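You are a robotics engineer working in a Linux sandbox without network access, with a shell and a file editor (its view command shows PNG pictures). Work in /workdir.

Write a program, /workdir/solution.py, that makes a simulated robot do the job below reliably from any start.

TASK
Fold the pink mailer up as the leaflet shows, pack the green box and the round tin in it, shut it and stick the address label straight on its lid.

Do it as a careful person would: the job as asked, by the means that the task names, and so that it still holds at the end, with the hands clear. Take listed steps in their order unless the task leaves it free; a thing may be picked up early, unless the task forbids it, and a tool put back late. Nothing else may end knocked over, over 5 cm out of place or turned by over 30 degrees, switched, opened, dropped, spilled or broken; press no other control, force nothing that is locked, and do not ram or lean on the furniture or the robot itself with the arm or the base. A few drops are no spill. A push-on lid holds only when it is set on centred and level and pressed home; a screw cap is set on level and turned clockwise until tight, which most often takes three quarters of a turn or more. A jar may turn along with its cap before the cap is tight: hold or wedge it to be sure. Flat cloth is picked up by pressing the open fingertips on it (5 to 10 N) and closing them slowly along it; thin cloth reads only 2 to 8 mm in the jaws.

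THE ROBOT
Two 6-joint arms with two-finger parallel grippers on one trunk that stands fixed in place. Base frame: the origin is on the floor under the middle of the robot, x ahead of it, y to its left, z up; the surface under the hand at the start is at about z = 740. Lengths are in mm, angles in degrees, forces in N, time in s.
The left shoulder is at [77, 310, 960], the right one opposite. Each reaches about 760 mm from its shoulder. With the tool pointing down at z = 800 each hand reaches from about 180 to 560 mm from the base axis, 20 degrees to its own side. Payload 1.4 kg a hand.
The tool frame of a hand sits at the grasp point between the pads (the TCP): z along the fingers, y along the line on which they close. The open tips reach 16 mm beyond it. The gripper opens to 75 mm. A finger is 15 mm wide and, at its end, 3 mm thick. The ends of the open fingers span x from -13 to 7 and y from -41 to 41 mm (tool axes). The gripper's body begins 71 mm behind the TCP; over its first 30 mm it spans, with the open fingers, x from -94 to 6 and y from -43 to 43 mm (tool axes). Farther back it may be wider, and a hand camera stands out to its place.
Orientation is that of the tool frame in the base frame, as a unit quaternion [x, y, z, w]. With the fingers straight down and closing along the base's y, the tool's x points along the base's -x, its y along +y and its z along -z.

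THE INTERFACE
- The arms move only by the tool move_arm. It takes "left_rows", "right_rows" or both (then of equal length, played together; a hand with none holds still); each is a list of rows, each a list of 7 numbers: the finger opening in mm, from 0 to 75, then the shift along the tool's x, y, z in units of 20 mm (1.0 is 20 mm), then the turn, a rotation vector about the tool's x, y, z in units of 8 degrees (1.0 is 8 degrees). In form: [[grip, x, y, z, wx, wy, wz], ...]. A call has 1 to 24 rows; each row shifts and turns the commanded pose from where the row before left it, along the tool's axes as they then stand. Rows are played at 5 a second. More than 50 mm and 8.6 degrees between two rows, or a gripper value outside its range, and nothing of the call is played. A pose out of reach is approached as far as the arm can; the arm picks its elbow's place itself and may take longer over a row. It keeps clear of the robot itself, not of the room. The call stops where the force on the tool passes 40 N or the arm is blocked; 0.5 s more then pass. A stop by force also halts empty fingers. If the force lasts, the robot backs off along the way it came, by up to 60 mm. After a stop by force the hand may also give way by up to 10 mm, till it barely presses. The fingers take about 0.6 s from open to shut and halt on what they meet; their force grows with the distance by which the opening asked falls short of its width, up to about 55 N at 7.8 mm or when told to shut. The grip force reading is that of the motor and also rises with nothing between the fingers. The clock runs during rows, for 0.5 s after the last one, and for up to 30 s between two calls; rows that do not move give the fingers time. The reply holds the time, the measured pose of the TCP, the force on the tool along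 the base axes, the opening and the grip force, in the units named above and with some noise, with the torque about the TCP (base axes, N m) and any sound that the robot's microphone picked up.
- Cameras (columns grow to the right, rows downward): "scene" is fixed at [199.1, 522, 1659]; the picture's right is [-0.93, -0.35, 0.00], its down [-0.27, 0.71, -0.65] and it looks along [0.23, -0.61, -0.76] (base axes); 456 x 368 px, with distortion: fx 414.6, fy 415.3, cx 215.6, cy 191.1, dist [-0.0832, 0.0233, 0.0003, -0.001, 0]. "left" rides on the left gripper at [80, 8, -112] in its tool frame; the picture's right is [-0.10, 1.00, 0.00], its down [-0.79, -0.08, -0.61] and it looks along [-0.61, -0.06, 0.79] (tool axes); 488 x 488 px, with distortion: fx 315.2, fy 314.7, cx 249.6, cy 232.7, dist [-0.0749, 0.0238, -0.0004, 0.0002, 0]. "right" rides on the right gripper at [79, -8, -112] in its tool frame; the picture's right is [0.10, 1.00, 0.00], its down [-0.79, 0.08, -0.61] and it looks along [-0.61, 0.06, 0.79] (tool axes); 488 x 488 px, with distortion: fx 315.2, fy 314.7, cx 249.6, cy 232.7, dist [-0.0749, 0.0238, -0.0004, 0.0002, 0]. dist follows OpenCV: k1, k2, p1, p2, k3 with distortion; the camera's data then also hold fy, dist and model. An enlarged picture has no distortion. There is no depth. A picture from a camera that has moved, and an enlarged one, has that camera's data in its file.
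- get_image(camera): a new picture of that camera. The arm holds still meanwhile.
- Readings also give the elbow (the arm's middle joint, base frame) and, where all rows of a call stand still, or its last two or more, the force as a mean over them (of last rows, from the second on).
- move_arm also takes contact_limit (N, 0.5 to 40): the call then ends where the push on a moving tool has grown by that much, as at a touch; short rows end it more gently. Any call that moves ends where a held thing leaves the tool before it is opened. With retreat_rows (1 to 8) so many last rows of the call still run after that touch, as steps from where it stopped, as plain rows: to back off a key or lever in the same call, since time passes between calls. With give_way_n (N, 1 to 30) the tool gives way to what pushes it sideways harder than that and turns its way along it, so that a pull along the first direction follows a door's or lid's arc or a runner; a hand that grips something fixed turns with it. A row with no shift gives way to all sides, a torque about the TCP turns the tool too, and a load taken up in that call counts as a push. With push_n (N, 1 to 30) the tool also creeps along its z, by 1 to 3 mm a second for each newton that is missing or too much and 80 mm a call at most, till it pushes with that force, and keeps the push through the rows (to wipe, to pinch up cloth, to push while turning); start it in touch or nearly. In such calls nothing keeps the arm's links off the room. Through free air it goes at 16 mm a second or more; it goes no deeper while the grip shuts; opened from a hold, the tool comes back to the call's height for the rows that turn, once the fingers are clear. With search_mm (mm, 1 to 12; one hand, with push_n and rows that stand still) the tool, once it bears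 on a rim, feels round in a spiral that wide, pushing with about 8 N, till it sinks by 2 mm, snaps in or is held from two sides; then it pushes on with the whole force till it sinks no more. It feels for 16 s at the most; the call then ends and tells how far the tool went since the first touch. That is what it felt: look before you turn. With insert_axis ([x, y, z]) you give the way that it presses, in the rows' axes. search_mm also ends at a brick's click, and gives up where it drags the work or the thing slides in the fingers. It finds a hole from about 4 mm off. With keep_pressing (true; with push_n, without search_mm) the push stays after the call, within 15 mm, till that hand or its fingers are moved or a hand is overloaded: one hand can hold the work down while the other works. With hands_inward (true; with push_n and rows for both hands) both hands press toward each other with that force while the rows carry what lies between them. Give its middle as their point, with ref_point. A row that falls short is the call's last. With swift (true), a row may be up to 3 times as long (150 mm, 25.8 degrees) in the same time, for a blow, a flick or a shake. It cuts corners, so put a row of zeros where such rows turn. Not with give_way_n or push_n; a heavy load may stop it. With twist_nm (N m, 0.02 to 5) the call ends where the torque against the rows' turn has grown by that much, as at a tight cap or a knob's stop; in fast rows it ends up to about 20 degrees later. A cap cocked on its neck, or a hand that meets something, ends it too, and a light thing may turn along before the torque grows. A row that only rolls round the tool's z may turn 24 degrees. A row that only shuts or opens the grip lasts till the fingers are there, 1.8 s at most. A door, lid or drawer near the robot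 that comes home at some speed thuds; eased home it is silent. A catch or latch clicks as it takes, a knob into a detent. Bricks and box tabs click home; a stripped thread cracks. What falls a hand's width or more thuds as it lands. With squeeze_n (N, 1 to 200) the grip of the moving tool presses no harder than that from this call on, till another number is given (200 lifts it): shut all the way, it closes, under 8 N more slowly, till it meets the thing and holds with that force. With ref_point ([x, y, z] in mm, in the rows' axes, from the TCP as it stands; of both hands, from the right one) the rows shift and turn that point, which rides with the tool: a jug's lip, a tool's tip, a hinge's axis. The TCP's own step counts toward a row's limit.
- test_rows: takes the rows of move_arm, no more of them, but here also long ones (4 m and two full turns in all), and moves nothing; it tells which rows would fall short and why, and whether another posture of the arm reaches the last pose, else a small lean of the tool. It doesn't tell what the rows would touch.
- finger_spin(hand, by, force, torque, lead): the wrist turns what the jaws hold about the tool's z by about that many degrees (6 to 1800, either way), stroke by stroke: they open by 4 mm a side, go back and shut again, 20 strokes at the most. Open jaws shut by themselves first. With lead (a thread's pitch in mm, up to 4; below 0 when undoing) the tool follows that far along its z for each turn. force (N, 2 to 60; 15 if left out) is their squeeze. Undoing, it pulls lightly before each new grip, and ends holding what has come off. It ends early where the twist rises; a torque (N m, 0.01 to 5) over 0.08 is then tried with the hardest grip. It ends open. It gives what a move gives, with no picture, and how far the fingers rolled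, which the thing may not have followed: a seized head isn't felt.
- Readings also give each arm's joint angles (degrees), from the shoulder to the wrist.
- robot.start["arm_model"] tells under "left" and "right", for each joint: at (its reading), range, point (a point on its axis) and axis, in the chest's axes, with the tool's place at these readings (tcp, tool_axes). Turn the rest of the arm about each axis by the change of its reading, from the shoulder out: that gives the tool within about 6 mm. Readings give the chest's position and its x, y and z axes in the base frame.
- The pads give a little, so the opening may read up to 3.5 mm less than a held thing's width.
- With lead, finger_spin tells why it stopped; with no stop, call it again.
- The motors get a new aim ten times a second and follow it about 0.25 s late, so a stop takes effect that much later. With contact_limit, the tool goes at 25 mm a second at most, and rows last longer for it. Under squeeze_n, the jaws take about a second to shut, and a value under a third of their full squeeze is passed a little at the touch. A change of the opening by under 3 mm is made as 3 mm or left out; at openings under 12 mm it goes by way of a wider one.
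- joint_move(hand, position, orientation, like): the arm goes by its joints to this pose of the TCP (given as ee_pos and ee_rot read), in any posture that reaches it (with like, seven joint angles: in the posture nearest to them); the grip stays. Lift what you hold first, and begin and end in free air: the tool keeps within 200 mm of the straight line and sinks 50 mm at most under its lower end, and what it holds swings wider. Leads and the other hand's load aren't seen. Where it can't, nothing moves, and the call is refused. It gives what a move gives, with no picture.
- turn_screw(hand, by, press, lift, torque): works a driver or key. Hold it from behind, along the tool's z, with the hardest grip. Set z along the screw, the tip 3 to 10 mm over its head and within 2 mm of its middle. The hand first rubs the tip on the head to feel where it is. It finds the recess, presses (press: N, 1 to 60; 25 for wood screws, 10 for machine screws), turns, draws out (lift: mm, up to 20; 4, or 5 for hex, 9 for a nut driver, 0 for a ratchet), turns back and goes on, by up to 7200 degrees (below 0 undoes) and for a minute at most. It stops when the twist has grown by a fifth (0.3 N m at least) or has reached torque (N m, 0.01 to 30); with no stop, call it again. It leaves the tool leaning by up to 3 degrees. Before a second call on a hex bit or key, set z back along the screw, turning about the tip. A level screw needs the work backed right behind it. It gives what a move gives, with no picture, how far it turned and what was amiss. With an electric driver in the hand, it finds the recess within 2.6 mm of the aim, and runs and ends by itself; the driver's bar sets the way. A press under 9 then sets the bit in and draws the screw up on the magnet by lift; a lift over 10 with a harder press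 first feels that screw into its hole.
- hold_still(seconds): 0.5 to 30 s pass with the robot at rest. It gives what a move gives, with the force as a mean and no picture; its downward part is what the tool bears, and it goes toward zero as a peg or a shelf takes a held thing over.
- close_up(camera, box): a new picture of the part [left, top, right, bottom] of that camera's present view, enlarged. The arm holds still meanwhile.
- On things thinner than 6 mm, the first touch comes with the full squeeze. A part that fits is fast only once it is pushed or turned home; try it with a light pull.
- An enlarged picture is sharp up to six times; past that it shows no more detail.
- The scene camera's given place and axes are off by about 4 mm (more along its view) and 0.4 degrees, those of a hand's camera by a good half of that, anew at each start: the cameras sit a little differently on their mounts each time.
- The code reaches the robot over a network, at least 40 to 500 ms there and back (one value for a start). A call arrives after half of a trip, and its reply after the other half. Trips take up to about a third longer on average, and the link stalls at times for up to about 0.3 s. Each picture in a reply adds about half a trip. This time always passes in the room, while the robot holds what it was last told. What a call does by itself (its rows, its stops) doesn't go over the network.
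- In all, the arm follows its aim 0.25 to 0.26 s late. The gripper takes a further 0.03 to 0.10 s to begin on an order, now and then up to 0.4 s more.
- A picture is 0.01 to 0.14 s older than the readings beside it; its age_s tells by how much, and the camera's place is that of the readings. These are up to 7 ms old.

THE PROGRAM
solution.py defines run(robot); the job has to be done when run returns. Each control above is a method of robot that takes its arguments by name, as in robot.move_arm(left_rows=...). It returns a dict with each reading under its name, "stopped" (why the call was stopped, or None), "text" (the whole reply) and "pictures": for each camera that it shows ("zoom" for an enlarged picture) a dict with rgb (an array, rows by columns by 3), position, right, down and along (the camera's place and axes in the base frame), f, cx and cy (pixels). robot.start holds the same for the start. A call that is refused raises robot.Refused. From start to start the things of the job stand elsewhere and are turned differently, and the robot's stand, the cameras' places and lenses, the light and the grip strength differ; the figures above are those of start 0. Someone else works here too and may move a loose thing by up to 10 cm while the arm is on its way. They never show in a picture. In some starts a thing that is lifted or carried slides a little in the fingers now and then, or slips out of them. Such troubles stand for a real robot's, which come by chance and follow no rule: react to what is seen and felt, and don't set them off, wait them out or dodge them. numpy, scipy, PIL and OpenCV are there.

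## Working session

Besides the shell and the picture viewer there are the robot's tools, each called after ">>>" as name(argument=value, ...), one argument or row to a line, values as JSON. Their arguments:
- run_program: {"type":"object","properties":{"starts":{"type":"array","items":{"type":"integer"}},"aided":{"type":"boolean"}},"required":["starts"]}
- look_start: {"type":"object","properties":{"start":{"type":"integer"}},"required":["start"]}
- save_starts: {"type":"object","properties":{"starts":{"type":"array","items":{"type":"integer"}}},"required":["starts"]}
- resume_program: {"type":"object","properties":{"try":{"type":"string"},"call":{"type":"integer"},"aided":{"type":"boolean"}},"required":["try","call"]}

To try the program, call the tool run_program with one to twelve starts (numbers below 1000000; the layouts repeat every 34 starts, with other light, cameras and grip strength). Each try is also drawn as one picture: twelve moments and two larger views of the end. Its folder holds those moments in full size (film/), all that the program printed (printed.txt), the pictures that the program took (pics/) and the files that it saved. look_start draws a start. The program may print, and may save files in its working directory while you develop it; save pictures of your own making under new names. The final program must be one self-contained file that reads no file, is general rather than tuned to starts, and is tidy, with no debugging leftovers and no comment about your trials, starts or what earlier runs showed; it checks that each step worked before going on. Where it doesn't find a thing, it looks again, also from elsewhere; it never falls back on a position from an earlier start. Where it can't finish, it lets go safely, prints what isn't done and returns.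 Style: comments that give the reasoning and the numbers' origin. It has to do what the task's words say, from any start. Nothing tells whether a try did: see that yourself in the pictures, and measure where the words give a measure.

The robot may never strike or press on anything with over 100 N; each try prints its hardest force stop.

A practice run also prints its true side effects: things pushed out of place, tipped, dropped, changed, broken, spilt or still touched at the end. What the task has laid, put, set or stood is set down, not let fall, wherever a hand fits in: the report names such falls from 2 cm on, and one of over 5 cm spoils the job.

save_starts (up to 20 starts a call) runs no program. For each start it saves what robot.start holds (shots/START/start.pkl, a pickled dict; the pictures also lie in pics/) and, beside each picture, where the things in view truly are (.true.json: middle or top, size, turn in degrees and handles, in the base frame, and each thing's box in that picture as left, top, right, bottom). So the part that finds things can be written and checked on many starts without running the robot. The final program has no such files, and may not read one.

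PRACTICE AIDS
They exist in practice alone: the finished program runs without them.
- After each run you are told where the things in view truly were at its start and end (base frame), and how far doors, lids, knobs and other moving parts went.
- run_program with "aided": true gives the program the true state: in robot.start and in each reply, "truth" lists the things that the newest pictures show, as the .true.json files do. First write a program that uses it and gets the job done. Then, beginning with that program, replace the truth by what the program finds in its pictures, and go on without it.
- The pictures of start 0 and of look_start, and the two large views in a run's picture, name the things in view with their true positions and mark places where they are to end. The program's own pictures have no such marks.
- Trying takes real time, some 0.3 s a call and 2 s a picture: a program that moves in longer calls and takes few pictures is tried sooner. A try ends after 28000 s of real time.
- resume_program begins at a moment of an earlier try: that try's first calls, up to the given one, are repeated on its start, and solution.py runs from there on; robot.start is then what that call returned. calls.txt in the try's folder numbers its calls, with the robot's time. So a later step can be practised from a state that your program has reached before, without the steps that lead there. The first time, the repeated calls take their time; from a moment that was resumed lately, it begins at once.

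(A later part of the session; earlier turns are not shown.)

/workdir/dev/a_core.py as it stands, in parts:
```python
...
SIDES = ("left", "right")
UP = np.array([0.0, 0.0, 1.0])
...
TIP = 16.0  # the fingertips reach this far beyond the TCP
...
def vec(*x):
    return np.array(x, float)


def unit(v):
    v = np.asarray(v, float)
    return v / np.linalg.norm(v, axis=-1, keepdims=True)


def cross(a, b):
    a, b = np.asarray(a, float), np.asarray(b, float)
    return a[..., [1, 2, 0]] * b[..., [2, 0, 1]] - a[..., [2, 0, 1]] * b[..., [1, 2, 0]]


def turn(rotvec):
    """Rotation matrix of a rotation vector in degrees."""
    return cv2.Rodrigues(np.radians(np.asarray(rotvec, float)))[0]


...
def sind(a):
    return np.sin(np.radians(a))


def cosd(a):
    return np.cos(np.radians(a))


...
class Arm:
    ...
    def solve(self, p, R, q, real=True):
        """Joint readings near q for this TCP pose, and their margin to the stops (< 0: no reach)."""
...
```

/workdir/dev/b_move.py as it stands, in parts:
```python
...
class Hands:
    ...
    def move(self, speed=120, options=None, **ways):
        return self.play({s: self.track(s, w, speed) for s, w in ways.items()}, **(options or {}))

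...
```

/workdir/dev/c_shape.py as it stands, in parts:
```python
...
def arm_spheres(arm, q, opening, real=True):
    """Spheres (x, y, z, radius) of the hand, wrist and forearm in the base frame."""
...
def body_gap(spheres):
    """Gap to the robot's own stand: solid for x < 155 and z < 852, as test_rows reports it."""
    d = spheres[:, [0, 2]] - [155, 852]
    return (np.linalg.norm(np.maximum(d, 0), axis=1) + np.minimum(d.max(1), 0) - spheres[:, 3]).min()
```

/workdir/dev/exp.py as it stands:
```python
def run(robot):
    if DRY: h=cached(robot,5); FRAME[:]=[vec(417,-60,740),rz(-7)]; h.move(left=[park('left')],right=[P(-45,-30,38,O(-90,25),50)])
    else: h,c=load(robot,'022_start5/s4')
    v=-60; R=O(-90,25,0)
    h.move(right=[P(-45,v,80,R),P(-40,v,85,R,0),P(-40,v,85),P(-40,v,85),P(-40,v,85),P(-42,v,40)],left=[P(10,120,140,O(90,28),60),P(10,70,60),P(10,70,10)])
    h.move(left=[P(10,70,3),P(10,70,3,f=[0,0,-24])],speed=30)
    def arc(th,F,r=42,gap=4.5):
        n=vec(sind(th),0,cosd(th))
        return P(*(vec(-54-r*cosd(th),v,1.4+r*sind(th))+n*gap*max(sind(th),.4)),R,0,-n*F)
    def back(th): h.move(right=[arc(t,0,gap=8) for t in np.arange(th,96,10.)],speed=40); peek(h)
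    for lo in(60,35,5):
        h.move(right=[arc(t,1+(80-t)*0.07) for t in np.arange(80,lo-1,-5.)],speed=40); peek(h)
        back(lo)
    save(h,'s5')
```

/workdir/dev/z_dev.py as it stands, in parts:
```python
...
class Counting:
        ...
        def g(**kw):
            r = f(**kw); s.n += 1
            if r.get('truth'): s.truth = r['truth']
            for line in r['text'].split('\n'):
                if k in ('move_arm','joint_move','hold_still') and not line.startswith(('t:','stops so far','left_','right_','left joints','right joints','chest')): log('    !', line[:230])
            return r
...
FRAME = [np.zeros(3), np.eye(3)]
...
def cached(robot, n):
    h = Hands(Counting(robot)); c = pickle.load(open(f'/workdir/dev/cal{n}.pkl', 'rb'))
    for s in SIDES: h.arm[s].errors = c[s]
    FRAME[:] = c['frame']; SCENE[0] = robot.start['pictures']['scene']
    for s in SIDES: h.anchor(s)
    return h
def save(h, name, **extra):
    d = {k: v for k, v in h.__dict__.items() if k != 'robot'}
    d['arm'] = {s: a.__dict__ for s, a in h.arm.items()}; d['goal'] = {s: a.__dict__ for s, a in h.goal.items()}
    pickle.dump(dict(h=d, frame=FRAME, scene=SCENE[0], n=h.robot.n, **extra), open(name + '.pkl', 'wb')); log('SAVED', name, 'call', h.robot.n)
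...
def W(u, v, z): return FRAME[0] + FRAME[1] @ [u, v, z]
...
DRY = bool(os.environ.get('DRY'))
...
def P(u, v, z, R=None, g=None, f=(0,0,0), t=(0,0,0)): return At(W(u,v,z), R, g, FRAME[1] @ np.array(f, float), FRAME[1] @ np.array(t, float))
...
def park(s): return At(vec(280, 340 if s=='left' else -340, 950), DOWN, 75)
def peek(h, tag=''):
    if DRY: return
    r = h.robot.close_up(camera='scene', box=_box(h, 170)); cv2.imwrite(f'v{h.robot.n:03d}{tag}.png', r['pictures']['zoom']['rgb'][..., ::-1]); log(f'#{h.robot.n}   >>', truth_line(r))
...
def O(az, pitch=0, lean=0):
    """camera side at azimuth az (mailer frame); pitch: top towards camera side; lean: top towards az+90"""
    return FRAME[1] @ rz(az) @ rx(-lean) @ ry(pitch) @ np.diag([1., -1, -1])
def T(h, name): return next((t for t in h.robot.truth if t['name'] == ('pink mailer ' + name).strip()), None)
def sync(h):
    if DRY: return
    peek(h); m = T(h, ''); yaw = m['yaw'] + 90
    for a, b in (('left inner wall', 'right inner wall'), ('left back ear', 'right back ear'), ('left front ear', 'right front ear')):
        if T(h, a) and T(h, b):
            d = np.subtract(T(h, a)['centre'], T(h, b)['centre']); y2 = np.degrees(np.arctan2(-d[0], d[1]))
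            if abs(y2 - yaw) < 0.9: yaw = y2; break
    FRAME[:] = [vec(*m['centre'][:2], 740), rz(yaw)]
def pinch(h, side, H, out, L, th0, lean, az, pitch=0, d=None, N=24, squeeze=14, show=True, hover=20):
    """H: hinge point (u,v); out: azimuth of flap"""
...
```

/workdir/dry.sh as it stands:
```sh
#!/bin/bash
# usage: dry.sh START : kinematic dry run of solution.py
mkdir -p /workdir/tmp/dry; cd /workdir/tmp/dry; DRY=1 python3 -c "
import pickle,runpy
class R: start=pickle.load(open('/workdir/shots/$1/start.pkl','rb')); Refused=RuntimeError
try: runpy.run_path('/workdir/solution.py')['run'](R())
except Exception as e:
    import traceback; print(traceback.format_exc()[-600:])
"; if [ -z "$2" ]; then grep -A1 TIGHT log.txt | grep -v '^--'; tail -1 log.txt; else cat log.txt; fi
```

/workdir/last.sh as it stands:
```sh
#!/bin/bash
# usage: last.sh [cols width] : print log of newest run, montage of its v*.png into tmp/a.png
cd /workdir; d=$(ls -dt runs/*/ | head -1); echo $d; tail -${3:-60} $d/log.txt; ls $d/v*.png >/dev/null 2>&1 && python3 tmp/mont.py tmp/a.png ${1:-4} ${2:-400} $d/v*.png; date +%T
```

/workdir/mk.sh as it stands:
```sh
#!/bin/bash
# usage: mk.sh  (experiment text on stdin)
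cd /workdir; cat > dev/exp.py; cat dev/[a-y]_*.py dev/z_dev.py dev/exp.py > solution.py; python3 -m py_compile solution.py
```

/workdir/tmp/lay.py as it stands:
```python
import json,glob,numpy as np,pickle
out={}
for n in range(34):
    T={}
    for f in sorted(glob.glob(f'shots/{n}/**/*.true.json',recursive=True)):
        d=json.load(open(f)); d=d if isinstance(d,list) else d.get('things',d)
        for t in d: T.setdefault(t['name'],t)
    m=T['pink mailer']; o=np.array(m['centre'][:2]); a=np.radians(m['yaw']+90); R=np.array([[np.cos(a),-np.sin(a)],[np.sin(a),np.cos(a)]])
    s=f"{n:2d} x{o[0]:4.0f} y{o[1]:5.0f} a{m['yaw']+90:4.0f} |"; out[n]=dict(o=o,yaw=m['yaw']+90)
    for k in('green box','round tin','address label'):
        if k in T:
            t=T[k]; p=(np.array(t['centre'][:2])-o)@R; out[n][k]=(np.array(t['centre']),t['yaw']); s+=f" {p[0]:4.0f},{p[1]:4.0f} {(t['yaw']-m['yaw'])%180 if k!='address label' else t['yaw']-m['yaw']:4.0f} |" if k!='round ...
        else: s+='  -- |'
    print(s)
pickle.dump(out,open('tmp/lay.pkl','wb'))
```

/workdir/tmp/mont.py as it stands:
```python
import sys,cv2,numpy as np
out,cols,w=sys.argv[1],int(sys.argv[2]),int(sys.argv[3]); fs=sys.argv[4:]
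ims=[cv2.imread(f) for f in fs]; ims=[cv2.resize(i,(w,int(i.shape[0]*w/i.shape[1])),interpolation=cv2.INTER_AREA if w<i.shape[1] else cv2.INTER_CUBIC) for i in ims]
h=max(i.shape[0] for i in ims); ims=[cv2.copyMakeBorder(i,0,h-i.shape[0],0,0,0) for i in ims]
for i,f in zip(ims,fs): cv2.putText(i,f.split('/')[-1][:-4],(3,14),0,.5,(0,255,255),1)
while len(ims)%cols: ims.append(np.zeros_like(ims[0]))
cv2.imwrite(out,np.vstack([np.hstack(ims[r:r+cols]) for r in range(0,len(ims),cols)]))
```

View /workdir/tmp/a.png

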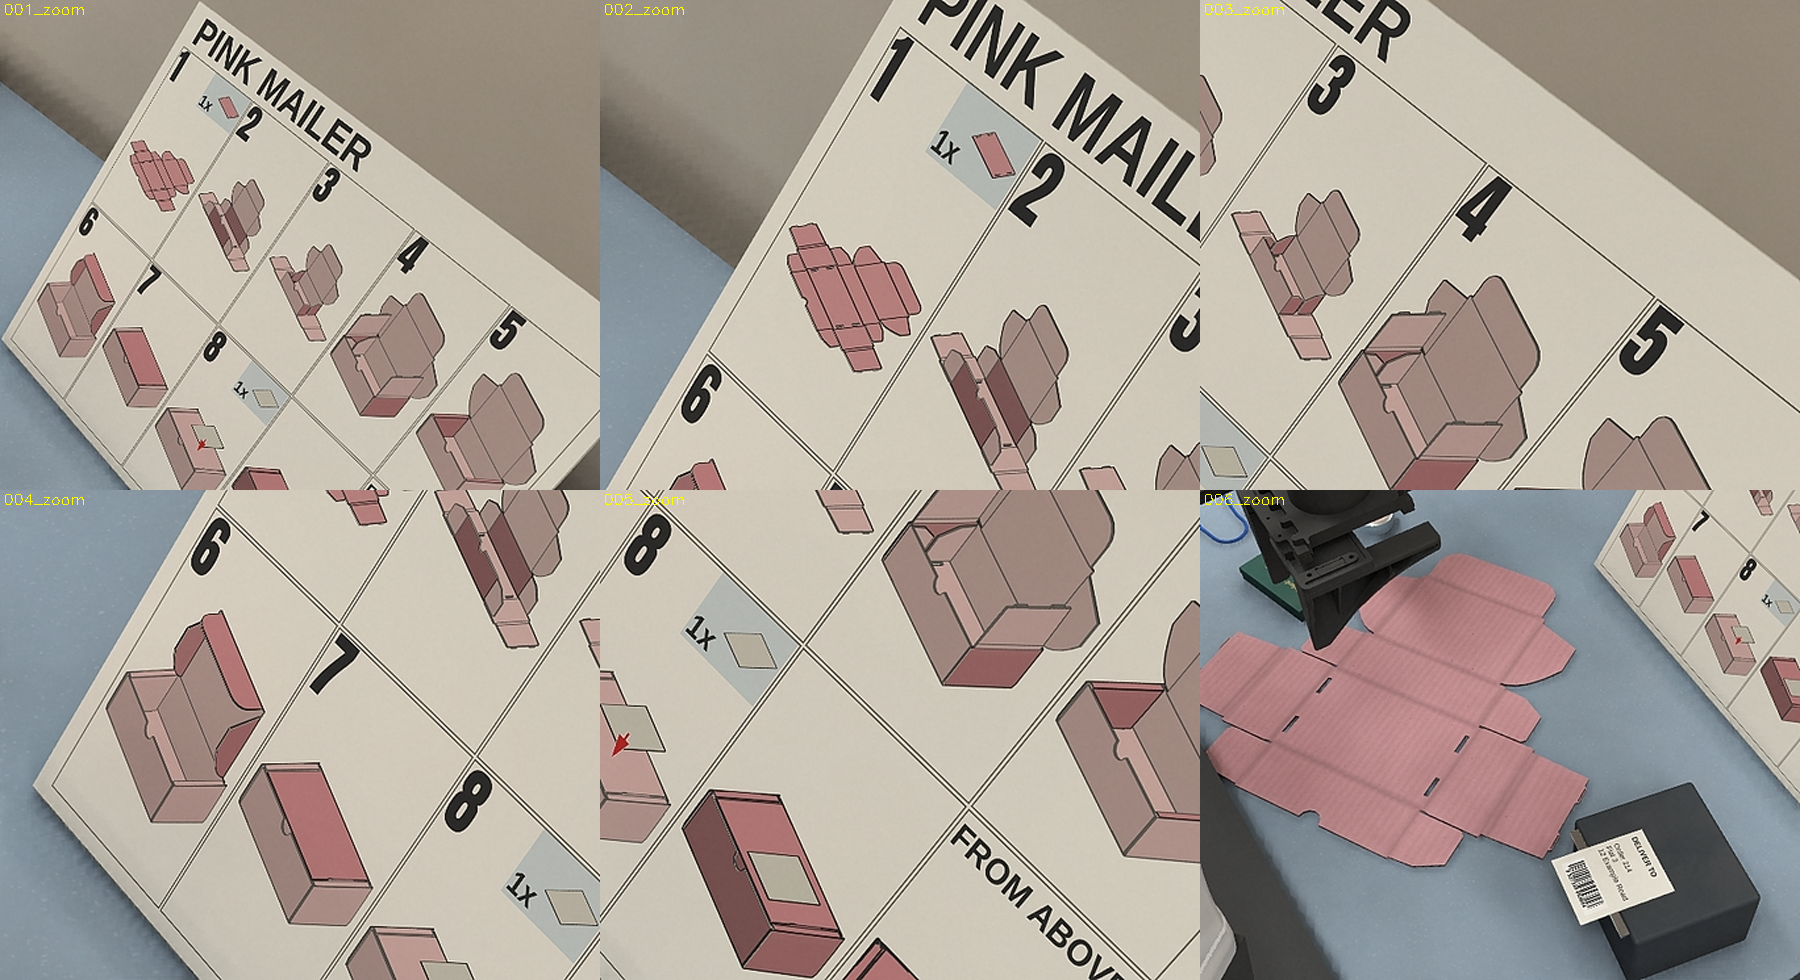

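```bash
cd /workdir; ls runs/020_start5; for r in 016 017 018 019 020 021; do echo "== $r"; f=$(ls runs/${r}_start5/*.py 2>/dev/null | head -1); [ -n "$f" ] && awk '/^def run\(/{p=1} p' $f | head -40 | cut -c1-220; done
```

```text
calls.txt
film
film.png
log.txt
pics
printed.txt
s0.pkl
s1.pkl
solution.py
v005.png
v011.png
v013.png
v018.png
v020.png
== 016
def run(robot):
    h=cached(robot,5)
    v=-30; L=57.5; d=13.5
    def st(th,g,N,lift):
        inner=vec(-54+d,v,2.8); edge=vec(-54-L*cosd(th),v,0.3+L*sind(th))
        y=unit(edge-inner); R=A([-y[2],0,y[0]],[0,-1,0]); mid=(inner+edge)/2
        f1=vec(0,0,-N); f2=vec(sind(th),0,cosd(th))*lift
        return P(*mid,R,g,f1+f2,cross(inner-mid,f1)+cross(edge-mid,f2))
    R=A([sind(2),0,-1],[0,-1,0])
    h.move(left=[park('left')],right=[P(-77,v-60,120,R,75),P(-77,v,60),P(-77,v,12)])
    h.move(right=[P(-76,v,1.5),P(-76,v,1.5,f=[0,0,-26],t=[0,26*25,0])],speed=30)
    h.move(right=[st(0,55,24,-2)]*4,options=dict(squeeze_n=14)); peek(h)
    for th in(5,12,20,30,45,60):
        h.move(right=[st(th,40,24,2)],speed=40); peek(h)
    save(h,'s1')
== 017
def run(robot):
    h,c=load(robot,'016_start5/s1')
    g=h.goal['right']
    peek(h)
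    h.move(right=[At(g.tip,g.R,75,g.push,g.twist)]*3); peek(h)
    h.robot.hold_still(seconds=5); peek(h)
    h.move(right=[At(g.tip+[0,0,3],g.R,75),At(g.tip+[30,0,60],g.R,75)]); peek(h)
    h.robot.hold_still(seconds=20); peek(h)
    save(h,'s2')
== 018
def run(robot):
    if DRY: h=cached(robot,5); h.move(left=[park('left')],right=[P(-77,-90,120,A([0,0,-1],[0,-1,0]),75)])
    else:
        h,c=load(robot,'016_start5/s1'); g=h.goal['right']
        h.move(right=[At(g.tip,g.R,75,g.push,g.twist)]*3+[At(g.tip+[0,0,3],g.R,75)])
    FRAME[0]=FRAME[0]+[6.5,1,0]
    R=O(-90,12,-2); RL=O(90,18); v=-45
    h.move(right=[P(-60,v,55,A([0,0,-1],[0,-1,0]),0),P(-118,v,55,R),P(-118,v,4)],left=[P(0,175,100,RL,70),P(0,175,12)])
    h.move(left=[P(0,175,3),P(0,175,3,f=[0,0,-20])],speed=30); peek(h); save(h,'s2')
    def arc(th,s=18):
        e=vec(-54-57.5*cosd(th),v,1.4+57.5*sind(th)); z=vec(sind(2),0,-cosd(2)); n=vec(cosd(2),0,sind(2))
        return P(*(e+z*s-n*4),R,0,3*vec(sind(th),0,cosd(th))+(2*n if th<45 else 0))
    last=21
    for top in(70,95,120,140):
        h.move(right=[arc(t) for t in np.arange(last,top+1,7.)],speed=50); peek(h)
        last=top-50
        h.move(right=[P(*(FRAME[1].T@(arc(t).tip-FRAME[0]))) for t in np.arange(top,last-1,-10.)],speed=70); peek(h)
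    save(h,'s3')
== 019
def run(robot):
    h,c=load(robot,'018_start5/s3')
    FRAME[:]=[vec(341,-81,740),rz(1.2)]
    R=O(-90,12,-2); v=-45
    h.move(right=[P(-119,v,45,R),P(-119,v,1)],options=dict(squeeze_n=200)); peek(h); save(h,'s2')
    def arc(th,s=10,k=1):
        e=vec(-54-57.5*cosd(th),v,1.4+57.5*sind(th)); n=vec(1,0,0)
        return P(*(e-[0,0,s]-n*(4 if k else 8)),R,0,k*(3*vec(sind(th),0,cosd(th))+(3*n if th<45 else 0)))
    h.move(right=[P(-114,v,1,f=[5,0,0])],speed=20); peek(h)
    last=12
    for top in(70,95,120,140):
        h.move(right=[arc(t,10 if t<40 else 16) for t in np.arange(last,top+1,7.)],speed=40); peek(h)
        last=top-75 if top>90 else 20
        h.move(right=[arc(t,16,0) for t in np.arange(top,last-1,-10.)],speed=50); peek(h)
    save(h,'s3')
== 020
def run(robot):
    h=cached(robot,5)
    h.move(left=[park('left')],right=[P(-20,-90,120,O(-90,12),75),P(-20,0,10)])
    h.move(right=[P(-20,0,2),P(-20,0,2,f=[0,0,-10]),P(0,10,2,f=[3,1,-10]),P(0,10,2),P(0,10,40)],speed=40)
    if DRY: FRAME[0]=W(20,10,0)
    sync(h)
    th=0
    for k in range(4):
        pinch(h,'right',(-54,-30),180,57.5,th,48,-90,8); sync(h)
        th=(20+15*k) if DRY else T(h,'front wall')['now']
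        save(h,f's{k}')
== 021
def run(robot):
    h,c=load(robot,'020_start5/s1'); h.reply=robot.start; h.robot.n=23; h.goal['right'].grip=0; h.anchor('right'); sync(h)
    v=-30
    def at(lean,g,N=8,z=8,du=0):
        return P(-54+du+z*sind(lean),v,1.4+z*cosd(lean),O(-90,20,lean),g,[0,0,-N])
    for lean in(0,15,30,45):
        h.move(right=[at(0,75,0,12),at(0,0,0,12),at(0,0,0,12)] if lean==0 else [P(-64,v,3,O(-90,20,0),75),P(-64,v,3,f=[0,0,-12]),P(-60,v,3,g=30,f=[0,0,-12]),P(-54,v,3,g=4,f=[0,0,-12]),at(0,20,0,14),at(0,0,0,14)],options=
        h.move(right=[at(lean,0,8,14)],speed=50); peek(h)
        h.move(right=[at(lean,40,0,14),at(0,75,0,14,-15)],speed=50,options=dict(squeeze_n=200)); sync(h)
    save(h,'s2')
```

```bash
cd /workdir; awk '/^def run\(/{p=1} p' runs/021_start5/solution.py; head -30 runs/021_start5/log.txt | cut -c1-170; grep '>>' runs/020_start5/log.txt | head -6
```

```text
def run(robot):
    h,c=load(robot,'020_start5/s1'); h.reply=robot.start; h.robot.n=23; h.goal['right'].grip=0; h.anchor('right'); sync(h)
    v=-30
    def at(lean,g,N=8,z=8,du=0):
        return P(-54+du+z*sind(lean),v,1.4+z*cosd(lean),O(-90,20,lean),g,[0,0,-N])
    for lean in(0,15,30,45):
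        h.move(right=[at(0,75,0,12),at(0,0,0,12),at(0,0,0,12)] if lean==0 else [P(-64,v,3,O(-90,20,0),75),P(-64,v,3,f=[0,0,-12]),P(-60,v,3,g=30,f=[0,0,-12]),P(-54,v,3,g=4,f=[0,0,-12]),at(0,20,0,14),at(0,0,0,14)],options=dict(squeeze_n=40),speed=50)
        h.move(right=[at(lean,0,8,14)],speed=50); peek(h)
        h.move(right=[at(lean,40,0,14),at(0,75,0,14,-15)],speed=50,options=dict(squeeze_n=200)); sync(h)
    save(h,'s2')
#25   >> M[368.0, -72.0, 742.0] 2.0 tilt 0 F=83 Ro=1 Lbe=1
#26 64.1 R at [-40.  -23.1  21.1] d [14.   6.9  7.7] r [ 1.1 -3.   0.1] F [1.2 0.2 4.6] w 2.2 g 50.8 
#27 65.6 R at [-41.4 -23.1  20.2] d [12.6  6.9  4.8] r [ 1.  -2.8  0.3] F [0.9 0.3 8.6] w 2.2 g 50.8 
#28   >> M[384.0, -64.0, 741.0] 1.0 tilt 0 F=86 Lbe=1
#29 67.5 R at [-68.4 -31.3  14.2] d [ 0.6 -1.3 -1.2] r [-0.3  0.3  0.2] F [ 1.4 -0.4  0. ] w 75.0 g 0.0 
#30   >> M[390.0, -65.0, 742.0] 1.0 tilt 0 F=47 Lbe=1
#31 73.5 R at [-52.9 -28.6  14.7] d [ 1.1  1.4 -0.7] r [ 0.2 -0.2  0.2] F [-3.3 -1.5  0.1] w 2.2 g 40.6 
#32 74.9 R at [-49.6 -29.7  12.4] d [ 0.8  0.3 -2.5] r [ 0.2 -0.3  0.4] F [-3.3 -2.6  5.4] w 2.2 g 39.9 
#33   >> M[391.0, -62.0, 741.0] 1.0 tilt 0 F=104 Lbe=1
#34 77.1 R at [-68.9 -30.9  13.7] d [ 0.1 -0.9 -1.7] r [-0.3  0.5  0.3] F [ 3.3  1.3 -0.6] w 75.0 g 0.0 
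#35   >> M[395.0, -62.0, 742.0] -1.0 tilt 0 F=53 Lbe=1
#36 82.9 R at [-55.1 -28.5  15.6] d [-1.1  1.5  0.2] r [0.2 0.2 0.1] F [-0.6  0.4  0. ] w 2.1 g 50.9 
#37 84.5 R at [-44.4 -29.1  11.7] d [ 2.6  0.9 -1.9] r [ 0.2 -0.9  0.3] F [-5.  -1.9  6.6] w 2.1 g 50.9 
#38   >> M[396.0, -58.0, 741.0] -1.0 tilt 0 F=119 Lbe=1
#39 87.1 R at [-68.4 -30.8  15.1] d [ 0.6 -0.8 -0.3] r [ 0.   0.4 -0.2] F [ 5.3  1.9 -1.1] w 74.6 g 0.1 
#40   >> M[401.0, -58.0, 742.0] -2.0 tilt 0 F=59 Lbe=1
#41 92.7 R at [-56.8 -30.4  14.7] d [-2.8 -0.4 -0.7] r [-0.2  0.6  0.3] F [0.4 0.  0.5] w 2.2 g 38.5 
#42 94.7 R at [-41.7 -29.5   8.8] d [ 2.4  0.5 -2.5] r [ 0.1 -1.3  0.5] F [-8.  -3.7  6.8] w 2.2 g 38.5 
#43   >> M[401.0, -56.0, 741.0] -2.0 tilt 0 F=134 Lbe=1
#44 97.7 R at [-68.7 -30.6  14.2] d [ 0.3 -0.6 -1.2] r [-0.3  0.3 -0.1] F [ 3.6  2.1 -1.8] w 75.0 g 0.0 
#45   >> M[404.0, -55.0, 741.0] -3.0 tilt 0 F=67 Lbe=1
SAVED s2 call 45
#5   >> M[348.0, -74.0, 742.0] 2.0 tilt 0
#11   >> M[351.0, -73.0, 741.0] 2.0 tilt 0 F=50
#13   >> M[352.0, -73.0, 742.0] 2.0 tilt 0 F=20
#18   >> M[354.0, -73.0, 741.0] 2.0 tilt 0 F=73
#20   >> M[367.0, -73.0, 742.0] 2.0 tilt 0 F=34 Lo=1 Lbe=1
```

```bash
cd /workdir; cat > dev/d_model.py <<'E'


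CARD = 2.8  # thickness of the board
TABLE = 740.0


def arc(u, v, radius, start, end, n):
    return [(u + radius * cosd(a), v + radius * sind(a)) for a in np.linspace(start, end, n)]


def both(half):
    return half + [(u, -v) for u, v in half[::-1]]


def blank():
    """The mailer's panels, measured on pictures of the flat blank: u runs towards the lid, v to the
    left, from the middle of the base. Each is (parent, point on its crease, way out, outline)."""
    panels = {
        "base": (None, (0, 0), (1, 0), both([(-54, 88.3), (54, 88.3)])),
        "front": ("base", (-54, 0), (-1, 0), both([(-111.5, 85.3), (-54, 85.3)])),
        "back": ("base", (54, 0), (1, 0), both([(54, 85.3), (111.8, 85.3)])),
        "lid": ("back", (112, 0), (1, 0), both([(112, 77.5), (216, 77.5)])),
        "tuck": ("lid", (216, 0), (1, 0), both([(216, 72.5)] + arc(250, 54, 18.5, 90, 0, 5))),
    }
    ear = [(57, 85.3), (57, 131), (61, 135), (94.5, 135), (108.5, 110.3), (110.3, 85.3)]
    wing = [(114, 77.5), (119, 92), (126, 102), (136, 110.5), (159, 126), (193, 126), (209, 77.5)]
    for side, s in (("left", 1), ("right", -1)):
        for name, parent, crease, outline in (
                ("front ear", "front", 85, [(-u, v) for u, v in ear]),
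                ("back ear", "back", 85, ear),
                ("wing", "lid", 77, wing),
                ("outer", "base", 88.3, [(-55.5, 88.3), (-55.5, 146.3), (55.5, 146.3), (55.5, 88.3)]),
                ("top", side + " outer", 146.3, [(-51.2, 146.3), (-51, 153.1), (51, 153.1), (51.2, 146.3)]),
                ("inner", side + " top", 153.1, [(-51, 153.1), (-48.4, 209.4), (48.4, 209.4), (51, 153.1)])):
            panels[f"{side} {name}"] = (parent, (0, s * crease), (0, s), [(u, s * v) for u, v in outline])
    for name, (parent, point, out, outline) in panels.items():
        outline = np.array(outline, float)
        area = np.sum(outline[:, 0] * np.roll(outline[:, 1], -1) - outline[:, 1] * np.roll(outline[:, 0], -1))
        outline = outline[::1 if area > 0 else -1]
        panels[name] = (parent, vec(*point, CARD / 2), vec(*out, 0), np.c_[outline, np.full(len(outline), CARD / 2)])
    return panels


PANELS = blank()


class Mailer:
    """Where the mailer's base lies, and how far each crease is folded (degrees from flat)."""

    def __init__(self, origin, R, folds=None):
        self.origin, self.R = np.array(origin, float), R
        self.folds = {name: 0.0 for name in PANELS} | (folds or {})

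    def but(self, folds):
        return Mailer(self.origin, self.R, self.folds | folds)

    def at(self, u, v, z):
        return self.origin + self.R @ [u, v, z]

    def frames(self):
        """For each panel (R, t), which take a point of the flat blank to where it now is."""
        out = {}
        for name, (parent, point, way, _) in PANELS.items():
            R, t = out.get(parent, (self.R, self.origin))
            folded = R @ turn(cross(way, UP) * self.folds[name])
            out[name] = folded, t + R @ point - folded @ point
        return out

    def gaps(self, spheres):
        """Each panel's least distance from the spheres."""
        out = {}
        for name, (R, t) in self.frames().items():
            outline = PANELS[name][3]
            normals = unit(cross(np.roll(outline, -1, 0) - outline, UP))
            p = (spheres[:, :3] - t) @ R
            beside = np.maximum((p @ normals.T - (outline * normals).sum(1)).max(1), 0)
            out[name] = (np.hypot(beside, p[:, 2] - CARD / 2) - spheres[:, 3]).min() - CARD / 2
        return out
E
python3 - <<'E'
import re
s=open('/workdir/dev/z_dev.py').read()
s+='''
NAMES = {'front':'front wall','back':'back wall','lid':'lid','tuck':'tuck flap'}
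for _s in SIDES:
    for _a,_b in (('front ear','front ear'),('back ear','back ear'),('outer','outer wall'),('top','wall top'),('inner','inner wall'),('wing','lid wing')): NAMES[f'{_s} {_a}'] = f'{_s} {_b}'
def check(h, side, at, m, q=None):
    """offline: reach and gaps of one pose"""
    q, mar = h.arm[side].solve(at.tip - TIP*at.R[:,2], at.R, h.aim[side] if q is None else q)
    S = arm_spheres(h.arm[side], q, at.grip or 0); g = m.gaps(S)
    return q, S, f"q{q.round()} mar {mar:.0f} body {body_gap(S):.0f} table {(S[:,2]-S[:,3]).min()-740:.0f} " + ' '.join(f'{k}:{v:.0f}' for k, v in g.items() if v < 6)
def front(h, v=-30, keep=True):
    th = 0
    for k in range(2):
        pinch(h,'right',(-54,v),180,57.5,th,48,-90,8,show=False); sync(h)
        th = (20+15*k) if DRY else T(h,'front wall')['now']
    def at(lean,g,N=8,z=14,du=0): return P(-54+du+z*sind(lean),v,1.4+z*cosd(lean),O(-90,20,lean),g,[0,0,-N])
    h.move(right=[P(-76,v,50,O(-90,20,0),75),P(-76,v,3),P(-76,v,3,f=[0,0,-12])],speed=80)
    h.move(right=[P(-66,v,3,g=35,f=[0,0,-12]),P(-56,v,3,g=10,f=[0,0,-12]),at(0,12,0),at(0,0,0),at(0,0,0)],options=dict(squeeze_n=50),speed=50)
    h.move(right=[at(46,0,8)],speed=50); peek(h)
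    h.move(right=[at(0,0,3)],speed=50); peek(h)
'''
open('/workdir/dev/z_dev.py','w').write(s)
E
./mk.sh <<'E'
def run(robot):
    h=cached(robot,5)
    h.move(left=[park('left')],right=[P(-20,-90,120,O(-90,12),75),P(-20,0,10)])
    h.move(right=[P(-20,0,2),P(-20,0,2,f=[0,0,-10]),P(0,10,2,f=[3,1,-10]),P(0,10,2),P(0,10,40)],speed=40)
    if DRY: FRAME[0]=W(10,5,0)
    sync(h)
    front(h); sync(h); save(h,'s1')
    v=-30
    def at(lean,lift,du=0,pitch=20): return P(-54+du+14*sind(lean),v,1.4+14*cosd(lean)+lift,O(-90,pitch,lean),0)
    for lean,lift in((-15,0),(-30,5),(-45,30),(-55,60)):
        h.move(right=[at(lean,lift,lift/2)],speed=50); peek(h)
E
./dry.sh 5
```

```text
    TIGHT body 14 arms 99
#4 r [-79. -30.   2.] q [ 50.  29. 134.  18.  85. -45.]
#20 r [-35.5 -30.   69.4] q [ 64.  17. 166. -57. 125. -56.]
```

>>> run_program(
  starts=[5],
  aided=true,
)

```text
start 5: the program ran to its end; ended at 68 s after 33 calls; force stops 1, the hardest at 40 N; side effects: mo mailer front is still touched; picture: runs/025_start5/film.png
truly, at the start (base frame, mm): pink mailer middle [338.0, -79.0, 741.0], turned -88.0 degrees; green box middle [502.0, 187.0, 749.0], turned -137.0 degrees; pink mailer inside top [342.0, -79.0, 743.0], turned -88.0 degrees; round tin middle [325.0, 218.0, 748.0], turned -100.0 degrees; address label middle [443.0, -295.0, 815.0], turned -103.0 degrees; pink mailer left front ear middle [252.0, 26.0, 741.0], turned to -0.0 degrees (shut 90.0, open 0.0); pink mailer left wall top middle [332.0, 70.0, 741.0], turned to 0.0 degrees (shut 90.0, open 0.0); pink mailer left inner wall middle [331.0, 102.0, 741.0], turned to 0.0 degrees (shut 90.0, open 0.0); pink mailer left outer wall middle [333.0, 38.0, 741.0], turned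 to -0.0 degrees (shut 90.0, open 0.0); pink mailer right front ear middle [260.0, -191.0, 741.0], turned to -0.0 degrees (shut 90.0, open 0.0); pink mailer right outer wall middle [342.0, -197.0, 741.0], turned to -0.0 degrees (shut 90.0, open 0.0); pink mailer front wall middle [255.0, -82.0, 741.0], turned to 0.0 degrees (shut 90.0, open 0.0); pink mailer right wall top middle [343.0, -229.0, 741.0], turned to 0.0 degrees (shut 90.0, open 0.0); pink mailer left back ear middle [415.0, 32.0, 741.0], turned to 0.0 degrees (shut 90.0, open 0.0); pink mailer right inner wall middle [344.0, -261.0, 741.0], turned to 0.0 degrees (shut 90.0, open 0.0); pink mailer right back ear middle [423.0, -185.0, 741.0], turned to 0.0 degrees (shut 90.0, open 0.0)
truly, at the end (base frame, mm): pink mailer middle [383.0, -73.0, 799.0], turned -88.0 degrees; green box middle [502.0, 187.0, 749.0], turned -137.0 degrees; pink mailer inside top [387.0, -73.0, 800.0], turned -88.0 degrees; round tin middle [325.0, 218.0, 748.0], turned -100.0 degrees; address label middle [443.0, -295.0, 815.0], turned -103.0 degrees; pink mailer front wall middle [307.0, -76.0, 821.0], turned to 31.8 degrees (shut 90.0, open 0.0); pink mailer right front ear middle [311.0, -184.0, 819.0], turned to 0.0 degrees (shut 90.0, open 0.0); pink mailer right outer wall middle [388.0, -190.0, 797.0], turned to -0.9 degrees (shut 90.0, open 0.0); pink mailer right wall top middle [389.0, -223.0, 796.0], turned to 0.2 degrees (shut 90.0, open 0.0); pink mailer left front ear middle [304.0, 33.0, 821.0], turned to -0.0 degrees (shut 90.0, open 0.0); pink mailer back wall middle [466.0, -70.0, 792.0], turned to 0.0 degrees (shut 90.0, open 0.0); pink mailer right inner wall middle [390.0, -255.0, 796.0], turned to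 0.0 degrees (shut 90.0, open 0.0); pink mailer right back ear middle [469.0, -179.0, 791.0], turned to 0.9 degrees (shut 90.0, open 0.0); pink mailer left outer wall middle [379.0, 44.0, 800.0], turned to 0.6 degrees (shut 90.0, open 0.0); pink mailer left wall top middle [378.0, 77.0, 801.0], turned to -0.1 degrees (shut 90.0, open 0.0); pink mailer left back ear middle [461.0, 38.0, 793.0], turned to 0.9 degrees (shut 90.0, open 0.0)
truly, parts that move: pink mailer left front ear turns from 90 (shut) to 0 (open) degrees: -0 at the start, -0 to -0 on the way, -0 at the end; pink mailer left wall top turns from 90 (shut) to 0 (open) degrees: 0 at the start, -0.1 to 0 on the way, -0.1 at the end; pink mailer left inner wall turns from 90 (shut) to 0 (open) degrees: 0 at the start, 0 to 0 on the way, 0 at the end; pink mailer left outer wall turns from 90 (shut) to 0 (open) degrees: -0 at the start, -0 to 0.7 on the way, 0.6 at the end; pink mailer right front ear turns from 90 (shut) to 0 (open) degrees: -0 at the start, -0 to -0 on the way, 0 at the end; pink mailer right outer wall turns from 90 (shut) to 0 (open) degrees: -0 at the start, -0.9 to 0.8 on the way, -0.9 at the end; pink mailer front wall turns from 90 (shut) to 0 (open) degrees: 0 at the start, 0 to 120.6 on the way, 31.8 at the end; pink mailer right wall top turns from 90 (shut) to 0 (open) degrees: 0 at the start, -0.3 to 0.2 on the way, 0.2 at the end
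```

```bash
cd /workdir; ./last.sh 4 400 24
```

```text
runs/025_start5/
#12   >> M[356.0, -73.0, 742.0] 2.0 tilt 0 F=21
#13 29.5 R at [-75.6 -28.3  11. ] d [-0.5  1.7  1. ] r [ 0.   0.  -0.2] F [-0.9  0.   1.8] w 75.0 g 0.0 
#14 32.3 R at [-83.8 -30.   -1.5] d [-8.7  0.  -3.5] r [0.  1.3 0.4] F [ 0.8 -0.  22.2] w 74.9 g 0.1 
#15 38.8 R at [-79.2 -30.3  -1.2] d [-4.1 -0.3 -3.2] r [-0.   0.7  0.4] F [-1.6  1.3 20.5] w 64.7 g 12.8 
   to theta 83.2
#16 42.8 R at [-64.  -31.5  17.4] d [-7.2 -1.5 -6.2] r [-0.6  1.2  1.4] F [-7.2 -2.6 20.3] w 50.2 g 9.6 
#17 47.5 R at [-75.5 -30.5  63.8] d [-0.4 -0.5 -1.2] r [-0.   0.3 -0.1] F [ 4.   4.6 -0.3] w 75.0 g 0.0 
#18   >> M[370.0, -72.0, 742.0] 3.0 tilt 0 F=34 Lo=1 Lbe=1
#19 50.3 R at [-79.9 -31.8   1.9] d [-3.9 -1.8 -1.1] r [-0.8  0.4  0.5] F [-3.8 -0.7 11.7] w 74.8 g 0.0 
#20 57.9 R at [-52.6 -30.7  14.1] d [ 1.4 -0.7 -1.3] r [-0.3 -0.4  0.1] F [0.  0.4 0.7] w 3.2 g 8.5 
#21 59.9 R at [-37.5 -29.   16.1] d [6.4 1.  5. ] r [-0.1 -2.4  1.1] F [-9.8 -2.9 12.9] w 4.7 g 17.4 
#22   >> M[383.0, -69.0, 748.0] 3.0 tilt 7 F=121 B=7 Lo=1 Lbe=1
#23 62.1 R at [-58.2 -33.9   9.4] d [-4.2 -3.9 -6. ] r [-0.9  1.1 -0. ] F [ 6.1  2.9 -3.1] w 2.9 g 7.0 
#24   >> M[366.0, -76.0, 744.0] 2.0 tilt 2 F=88 Ro=1 B=1 Rbe=1 Lbe=1
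#25   >> M[366.0, -76.0, 744.0] 2.0 tilt 2 F=88 Ro=1 B=1 Rbe=1 Lbe=1
SAVED s1 call 25
#26 63.6 R at [-57.4 -31.3  13.7] d [ 0.2 -1.3 -1.3] r [-0.3  0.2 -0.1] F [ 3.3  3.6 -2.8] w 2.9 g 7.3 
#27   >> M[363.0, -77.0, 748.0] 2.0 tilt 3 F=72 Ro=1 B=1 Rbe=1 Lbe=1
#28 65.0 R at [-59.8 -31.8  17.3] d [-1.3 -1.8 -1.3] r [-0.4  0.6 -0.2] F [2.  1.2 2.7] w 2.9 g 6.6 
#29   >> M[361.0, -76.0, 752.0] 2.0 tilt 4 F=56 Ro=1 B=1 Rbe=1 Lbe=1
#30 66.4 R at [-50.7 -32.5  39.2] d [-1.8 -2.5 -2.1] r [-0.3  0.7 -0.2] F [-1.1  0.7  4.1] w 2.9 g 6.7 
#31   >> M[370.0, -76.0, 771.0] 3.0 tilt 7 F=39 Ro=1 Rbe=1 Lbe=1
#32 68.0 R at [-38.3 -29.5  64.4] d [-2.8  0.5 -5.1] r [-0.1  1.3 -0.1] F [-0.7 -0.3  0. ] w 2.9 g 7.6 
#33   >> M[383.0, -73.0, 799.0] 2.0 tilt 5 F=32 Ro=-1 Rbe=1 Lbe=1
12:12:50
```

View /workdir/tmp/a.png

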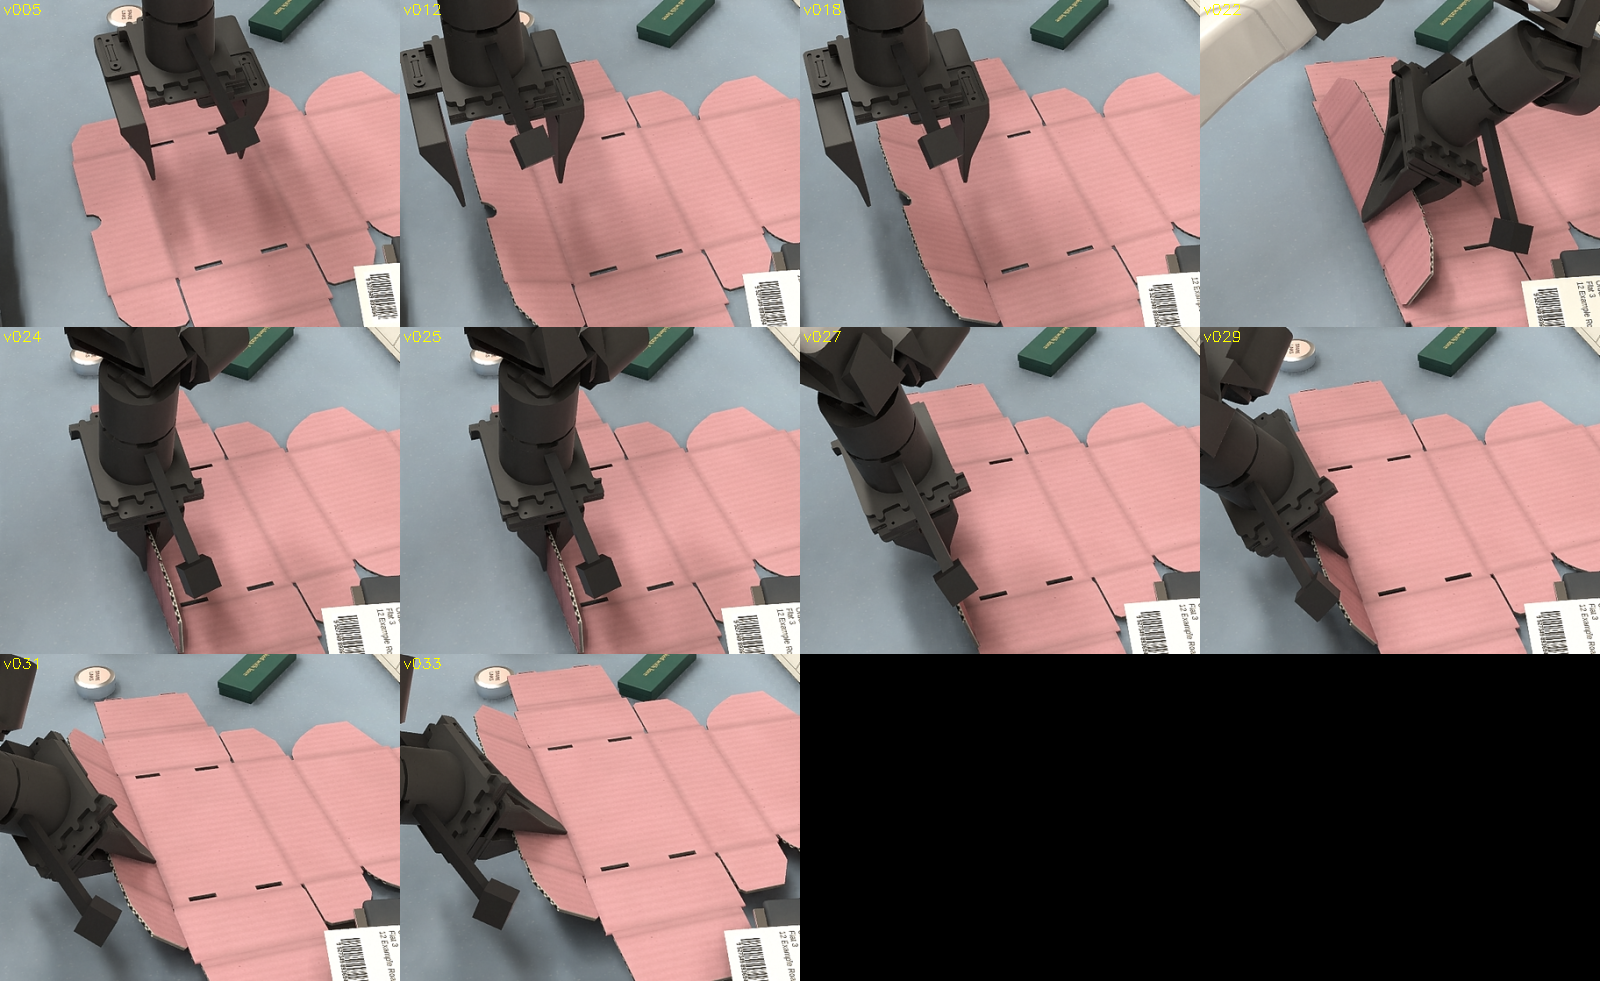

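```bash
cd /workdir; python3 tmp/lay.py | cut -c1-170; grep -n "stop\|!" runs/025_start5/log.txt | head -5 | cut -c1-220; cat tmp/maps.py
```

```text
 0 x 363 y  -50 a  19 |  306, 141  162 |  149, 192 |   87,-368  -25 |
 1 x 381 y  -84 a  16 |  118, 247   73 |  263, 297 |   95,-197  -17 |
 2 x 346 y   55 a   3 |   93, 271   38 |  281, 335 |  119,-232   14 |
 3 x 308 y  -15 a -21 |   97, 321   27 |  198, 287 |  239,-134    6 |
 4 x 359 y  -36 a  -9 |  174, 250   67 |  -44, 299 |  182,-253   -4 |
 5 x 338 y  -79 a   2 |  173, 260  131 |   -3, 297 |   97,-220  -15 |
 6 x 361 y   15 a -12 |  117, 212   15 |  170, 377 |  225,-240   24 |
 7 x 248 y  101 a   1 |  203, 245  137 |  145, 144 |  115,-333   -8 |
 8 x 341 y    7 a   5 |  258, 209  174 |  112, 243 |  164,-206  -15 |
 9 x 269 y   58 a  11 |  287, 194   32 |  184, 182 |  112,-272  -28 |
10 x 318 y  -14 a  29 |  127, 202  165 |  269, 174 |  -76,-284  -42 |
11 x 254 y    8 a  -9 |   -5, 321  163 |  135, 251 |  246,-190   28 |
12 x 287 y  158 a -14 |  296, 197   93 |  101, 229 |  244,-273   16 |
13 x 387 y -132 a  -2 |  182, 216   78 |  167, 344 |  140,-220   20 |
14 x 321 y  -39 a   4 |   58, 239   74 |  164, 246 |  113,-272  -13 |
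15 x 292 y   85 a  -9 |  143, 274  149 |  -13, 307 |  147,-238   -5 |
16 x 367 y   27 a   2 |  205, 217  170 |    2, 300 |  144,-261   -4 |
17 x 341 y   26 a -20 |  279, 240  120 |   85, 268 |  258,-181   21 |
18 x 361 y    5 a -10 |  141, 335  107 |   92, 221 |  207,-182   -3 |
19 x 223 y   42 a  22 |  259, 155   65 |  319, 214 |  107,-297  -40 |
20 x 311 y   -7 a -17 |  122, 226  126 |  265, 162 |  258,-205   -6 |
21 x 291 y  -22 a  -6 |  -71, 300   59 |  263, 345 |  151,-239   -5 |
22 x 263 y   41 a  -8 |  156, 223   90 |   76, 324 |  244,-251    5 |
23 x 313 y  -69 a -18 |   62, 336   29 |  176, 362 |  210,-158   -4 |
24 x 232 y   50 a  -2 |  325,  87  167 |  346, 241 |  252,-298   31 |
25 x 285 y   62 a -21 |   45, 276   96 |  201, 274 |  237,-193   -4 |
26 x 415 y   54 a  38 |  376,  87  177 |  139, 244 |  -53,-320  -17 |
27 x 245 y   32 a  20 |  334, 187   80 |  359,  51 |   62,-264  -20 |
28 x 358 y  -22 a  31 |  297, 102   40 |  307, 217 |   73,-230  -27 |
29 x 343 y   20 a   4 |  307, 136   88 |  179, 281 |  207,-286    0 |
30 x 350 y -115 a  15 |    6, 299  174 |  125, 221 |   70,-200  -43 |
31 x 222 y   97 a   2 |  145, 234   17 |  291, 216 |  196,-319   18 |
32 x 291 y -116 a  17 |  173, 211   90 |  288, 232 |   62,-230  -11 |
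33 x 314 y   82 a  14 |  290, 210  116 |  169, 190 |   97,-247  -41 |
7:    ! stopped in row 1 (right hand): the force on the tool passed its limit at 40 N (the readings are from after the stop); the commanded pose is now the measured one
8:#8 16.3 R at [-74.7 -29.3   1.9] d [ 4.3  0.7 -0.1] r [-0.2 -1.   0.4] F [ 0.8  2.9 -0.4] w 68.2 g 0.1 stopped in row 1 (right hand): the force on the tool passed its limit at 40 N (the readings are from after the stop
for f in('base0','kin0','vis0'): exec(open(f'dev/{f}.py').read())
import json
outs=[]
for i in range(34):
    st=pickle.load(open(f'shots/{i}/start.pkl','rb')); p=st['pictures']['scene']; C,c=cam(p)
    T={}
    for cc in ['scene','left','right']:
        for t in json.load(open(f'shots/{i}/pics/000_{cc}.true.json'))['things']: T[t['name']]=t
    S=.3; Y,X=np.meshgrid(np.arange(500,-500,-1/S),np.arange(850,50,-1/S)); m=proj(p,C,c,np.stack([X,Y,0*X+741],-1)).astype('f4')
    im=cv2.remap(p['rgb'],m[...,0],m[...,1],cv2.INTER_LINEAR)
    px=lambda P:np.c_[(500-P[:,1])*S,(850-P[:,0])*S].astype('i4')
    t=T['pink mailer']; cv2.polylines(im,[px(OUT@rz(t['yaw']+90)[:2,:2].T+t['centre'][:2])],True,(255,0,0))
    sq=np.array([[1,1],[1,-1],[-1,-1],[-1,1]])/2
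    for n in('green box','round tin'):
        t=T[n]; cv2.polylines(im,[px((sq*t['size'][:2])@rz(t['yaw'])[:2,:2].T+t['centre'][:2])],True,(0,255,0))
    t=T['address label']; cv2.polylines(im,[px((sq*[120,118]+[0,43])@rz(t['yaw'])[:2,:2].T+t['centre'][:2])],True,(255,255,0))
    for x in(200,400,600): cv2.line(im,(0,int((850-x)*S)),(12,int((850-x)*S)),(0,255,255))
    cv2.putText(im,str(i),(3,14),0,.5,(255,255,0),1); outs.append(im)
while len(outs)%6: outs.append(0*im)
cv2.imwrite('tmp/a.png',np.vstack([np.hstack(outs[i:i+6]) for i in range(0,len(outs),6)])[...,::-1])
```

```bash
cd /workdir; python3 tmp/maps.py
```

```text
(no output)
```

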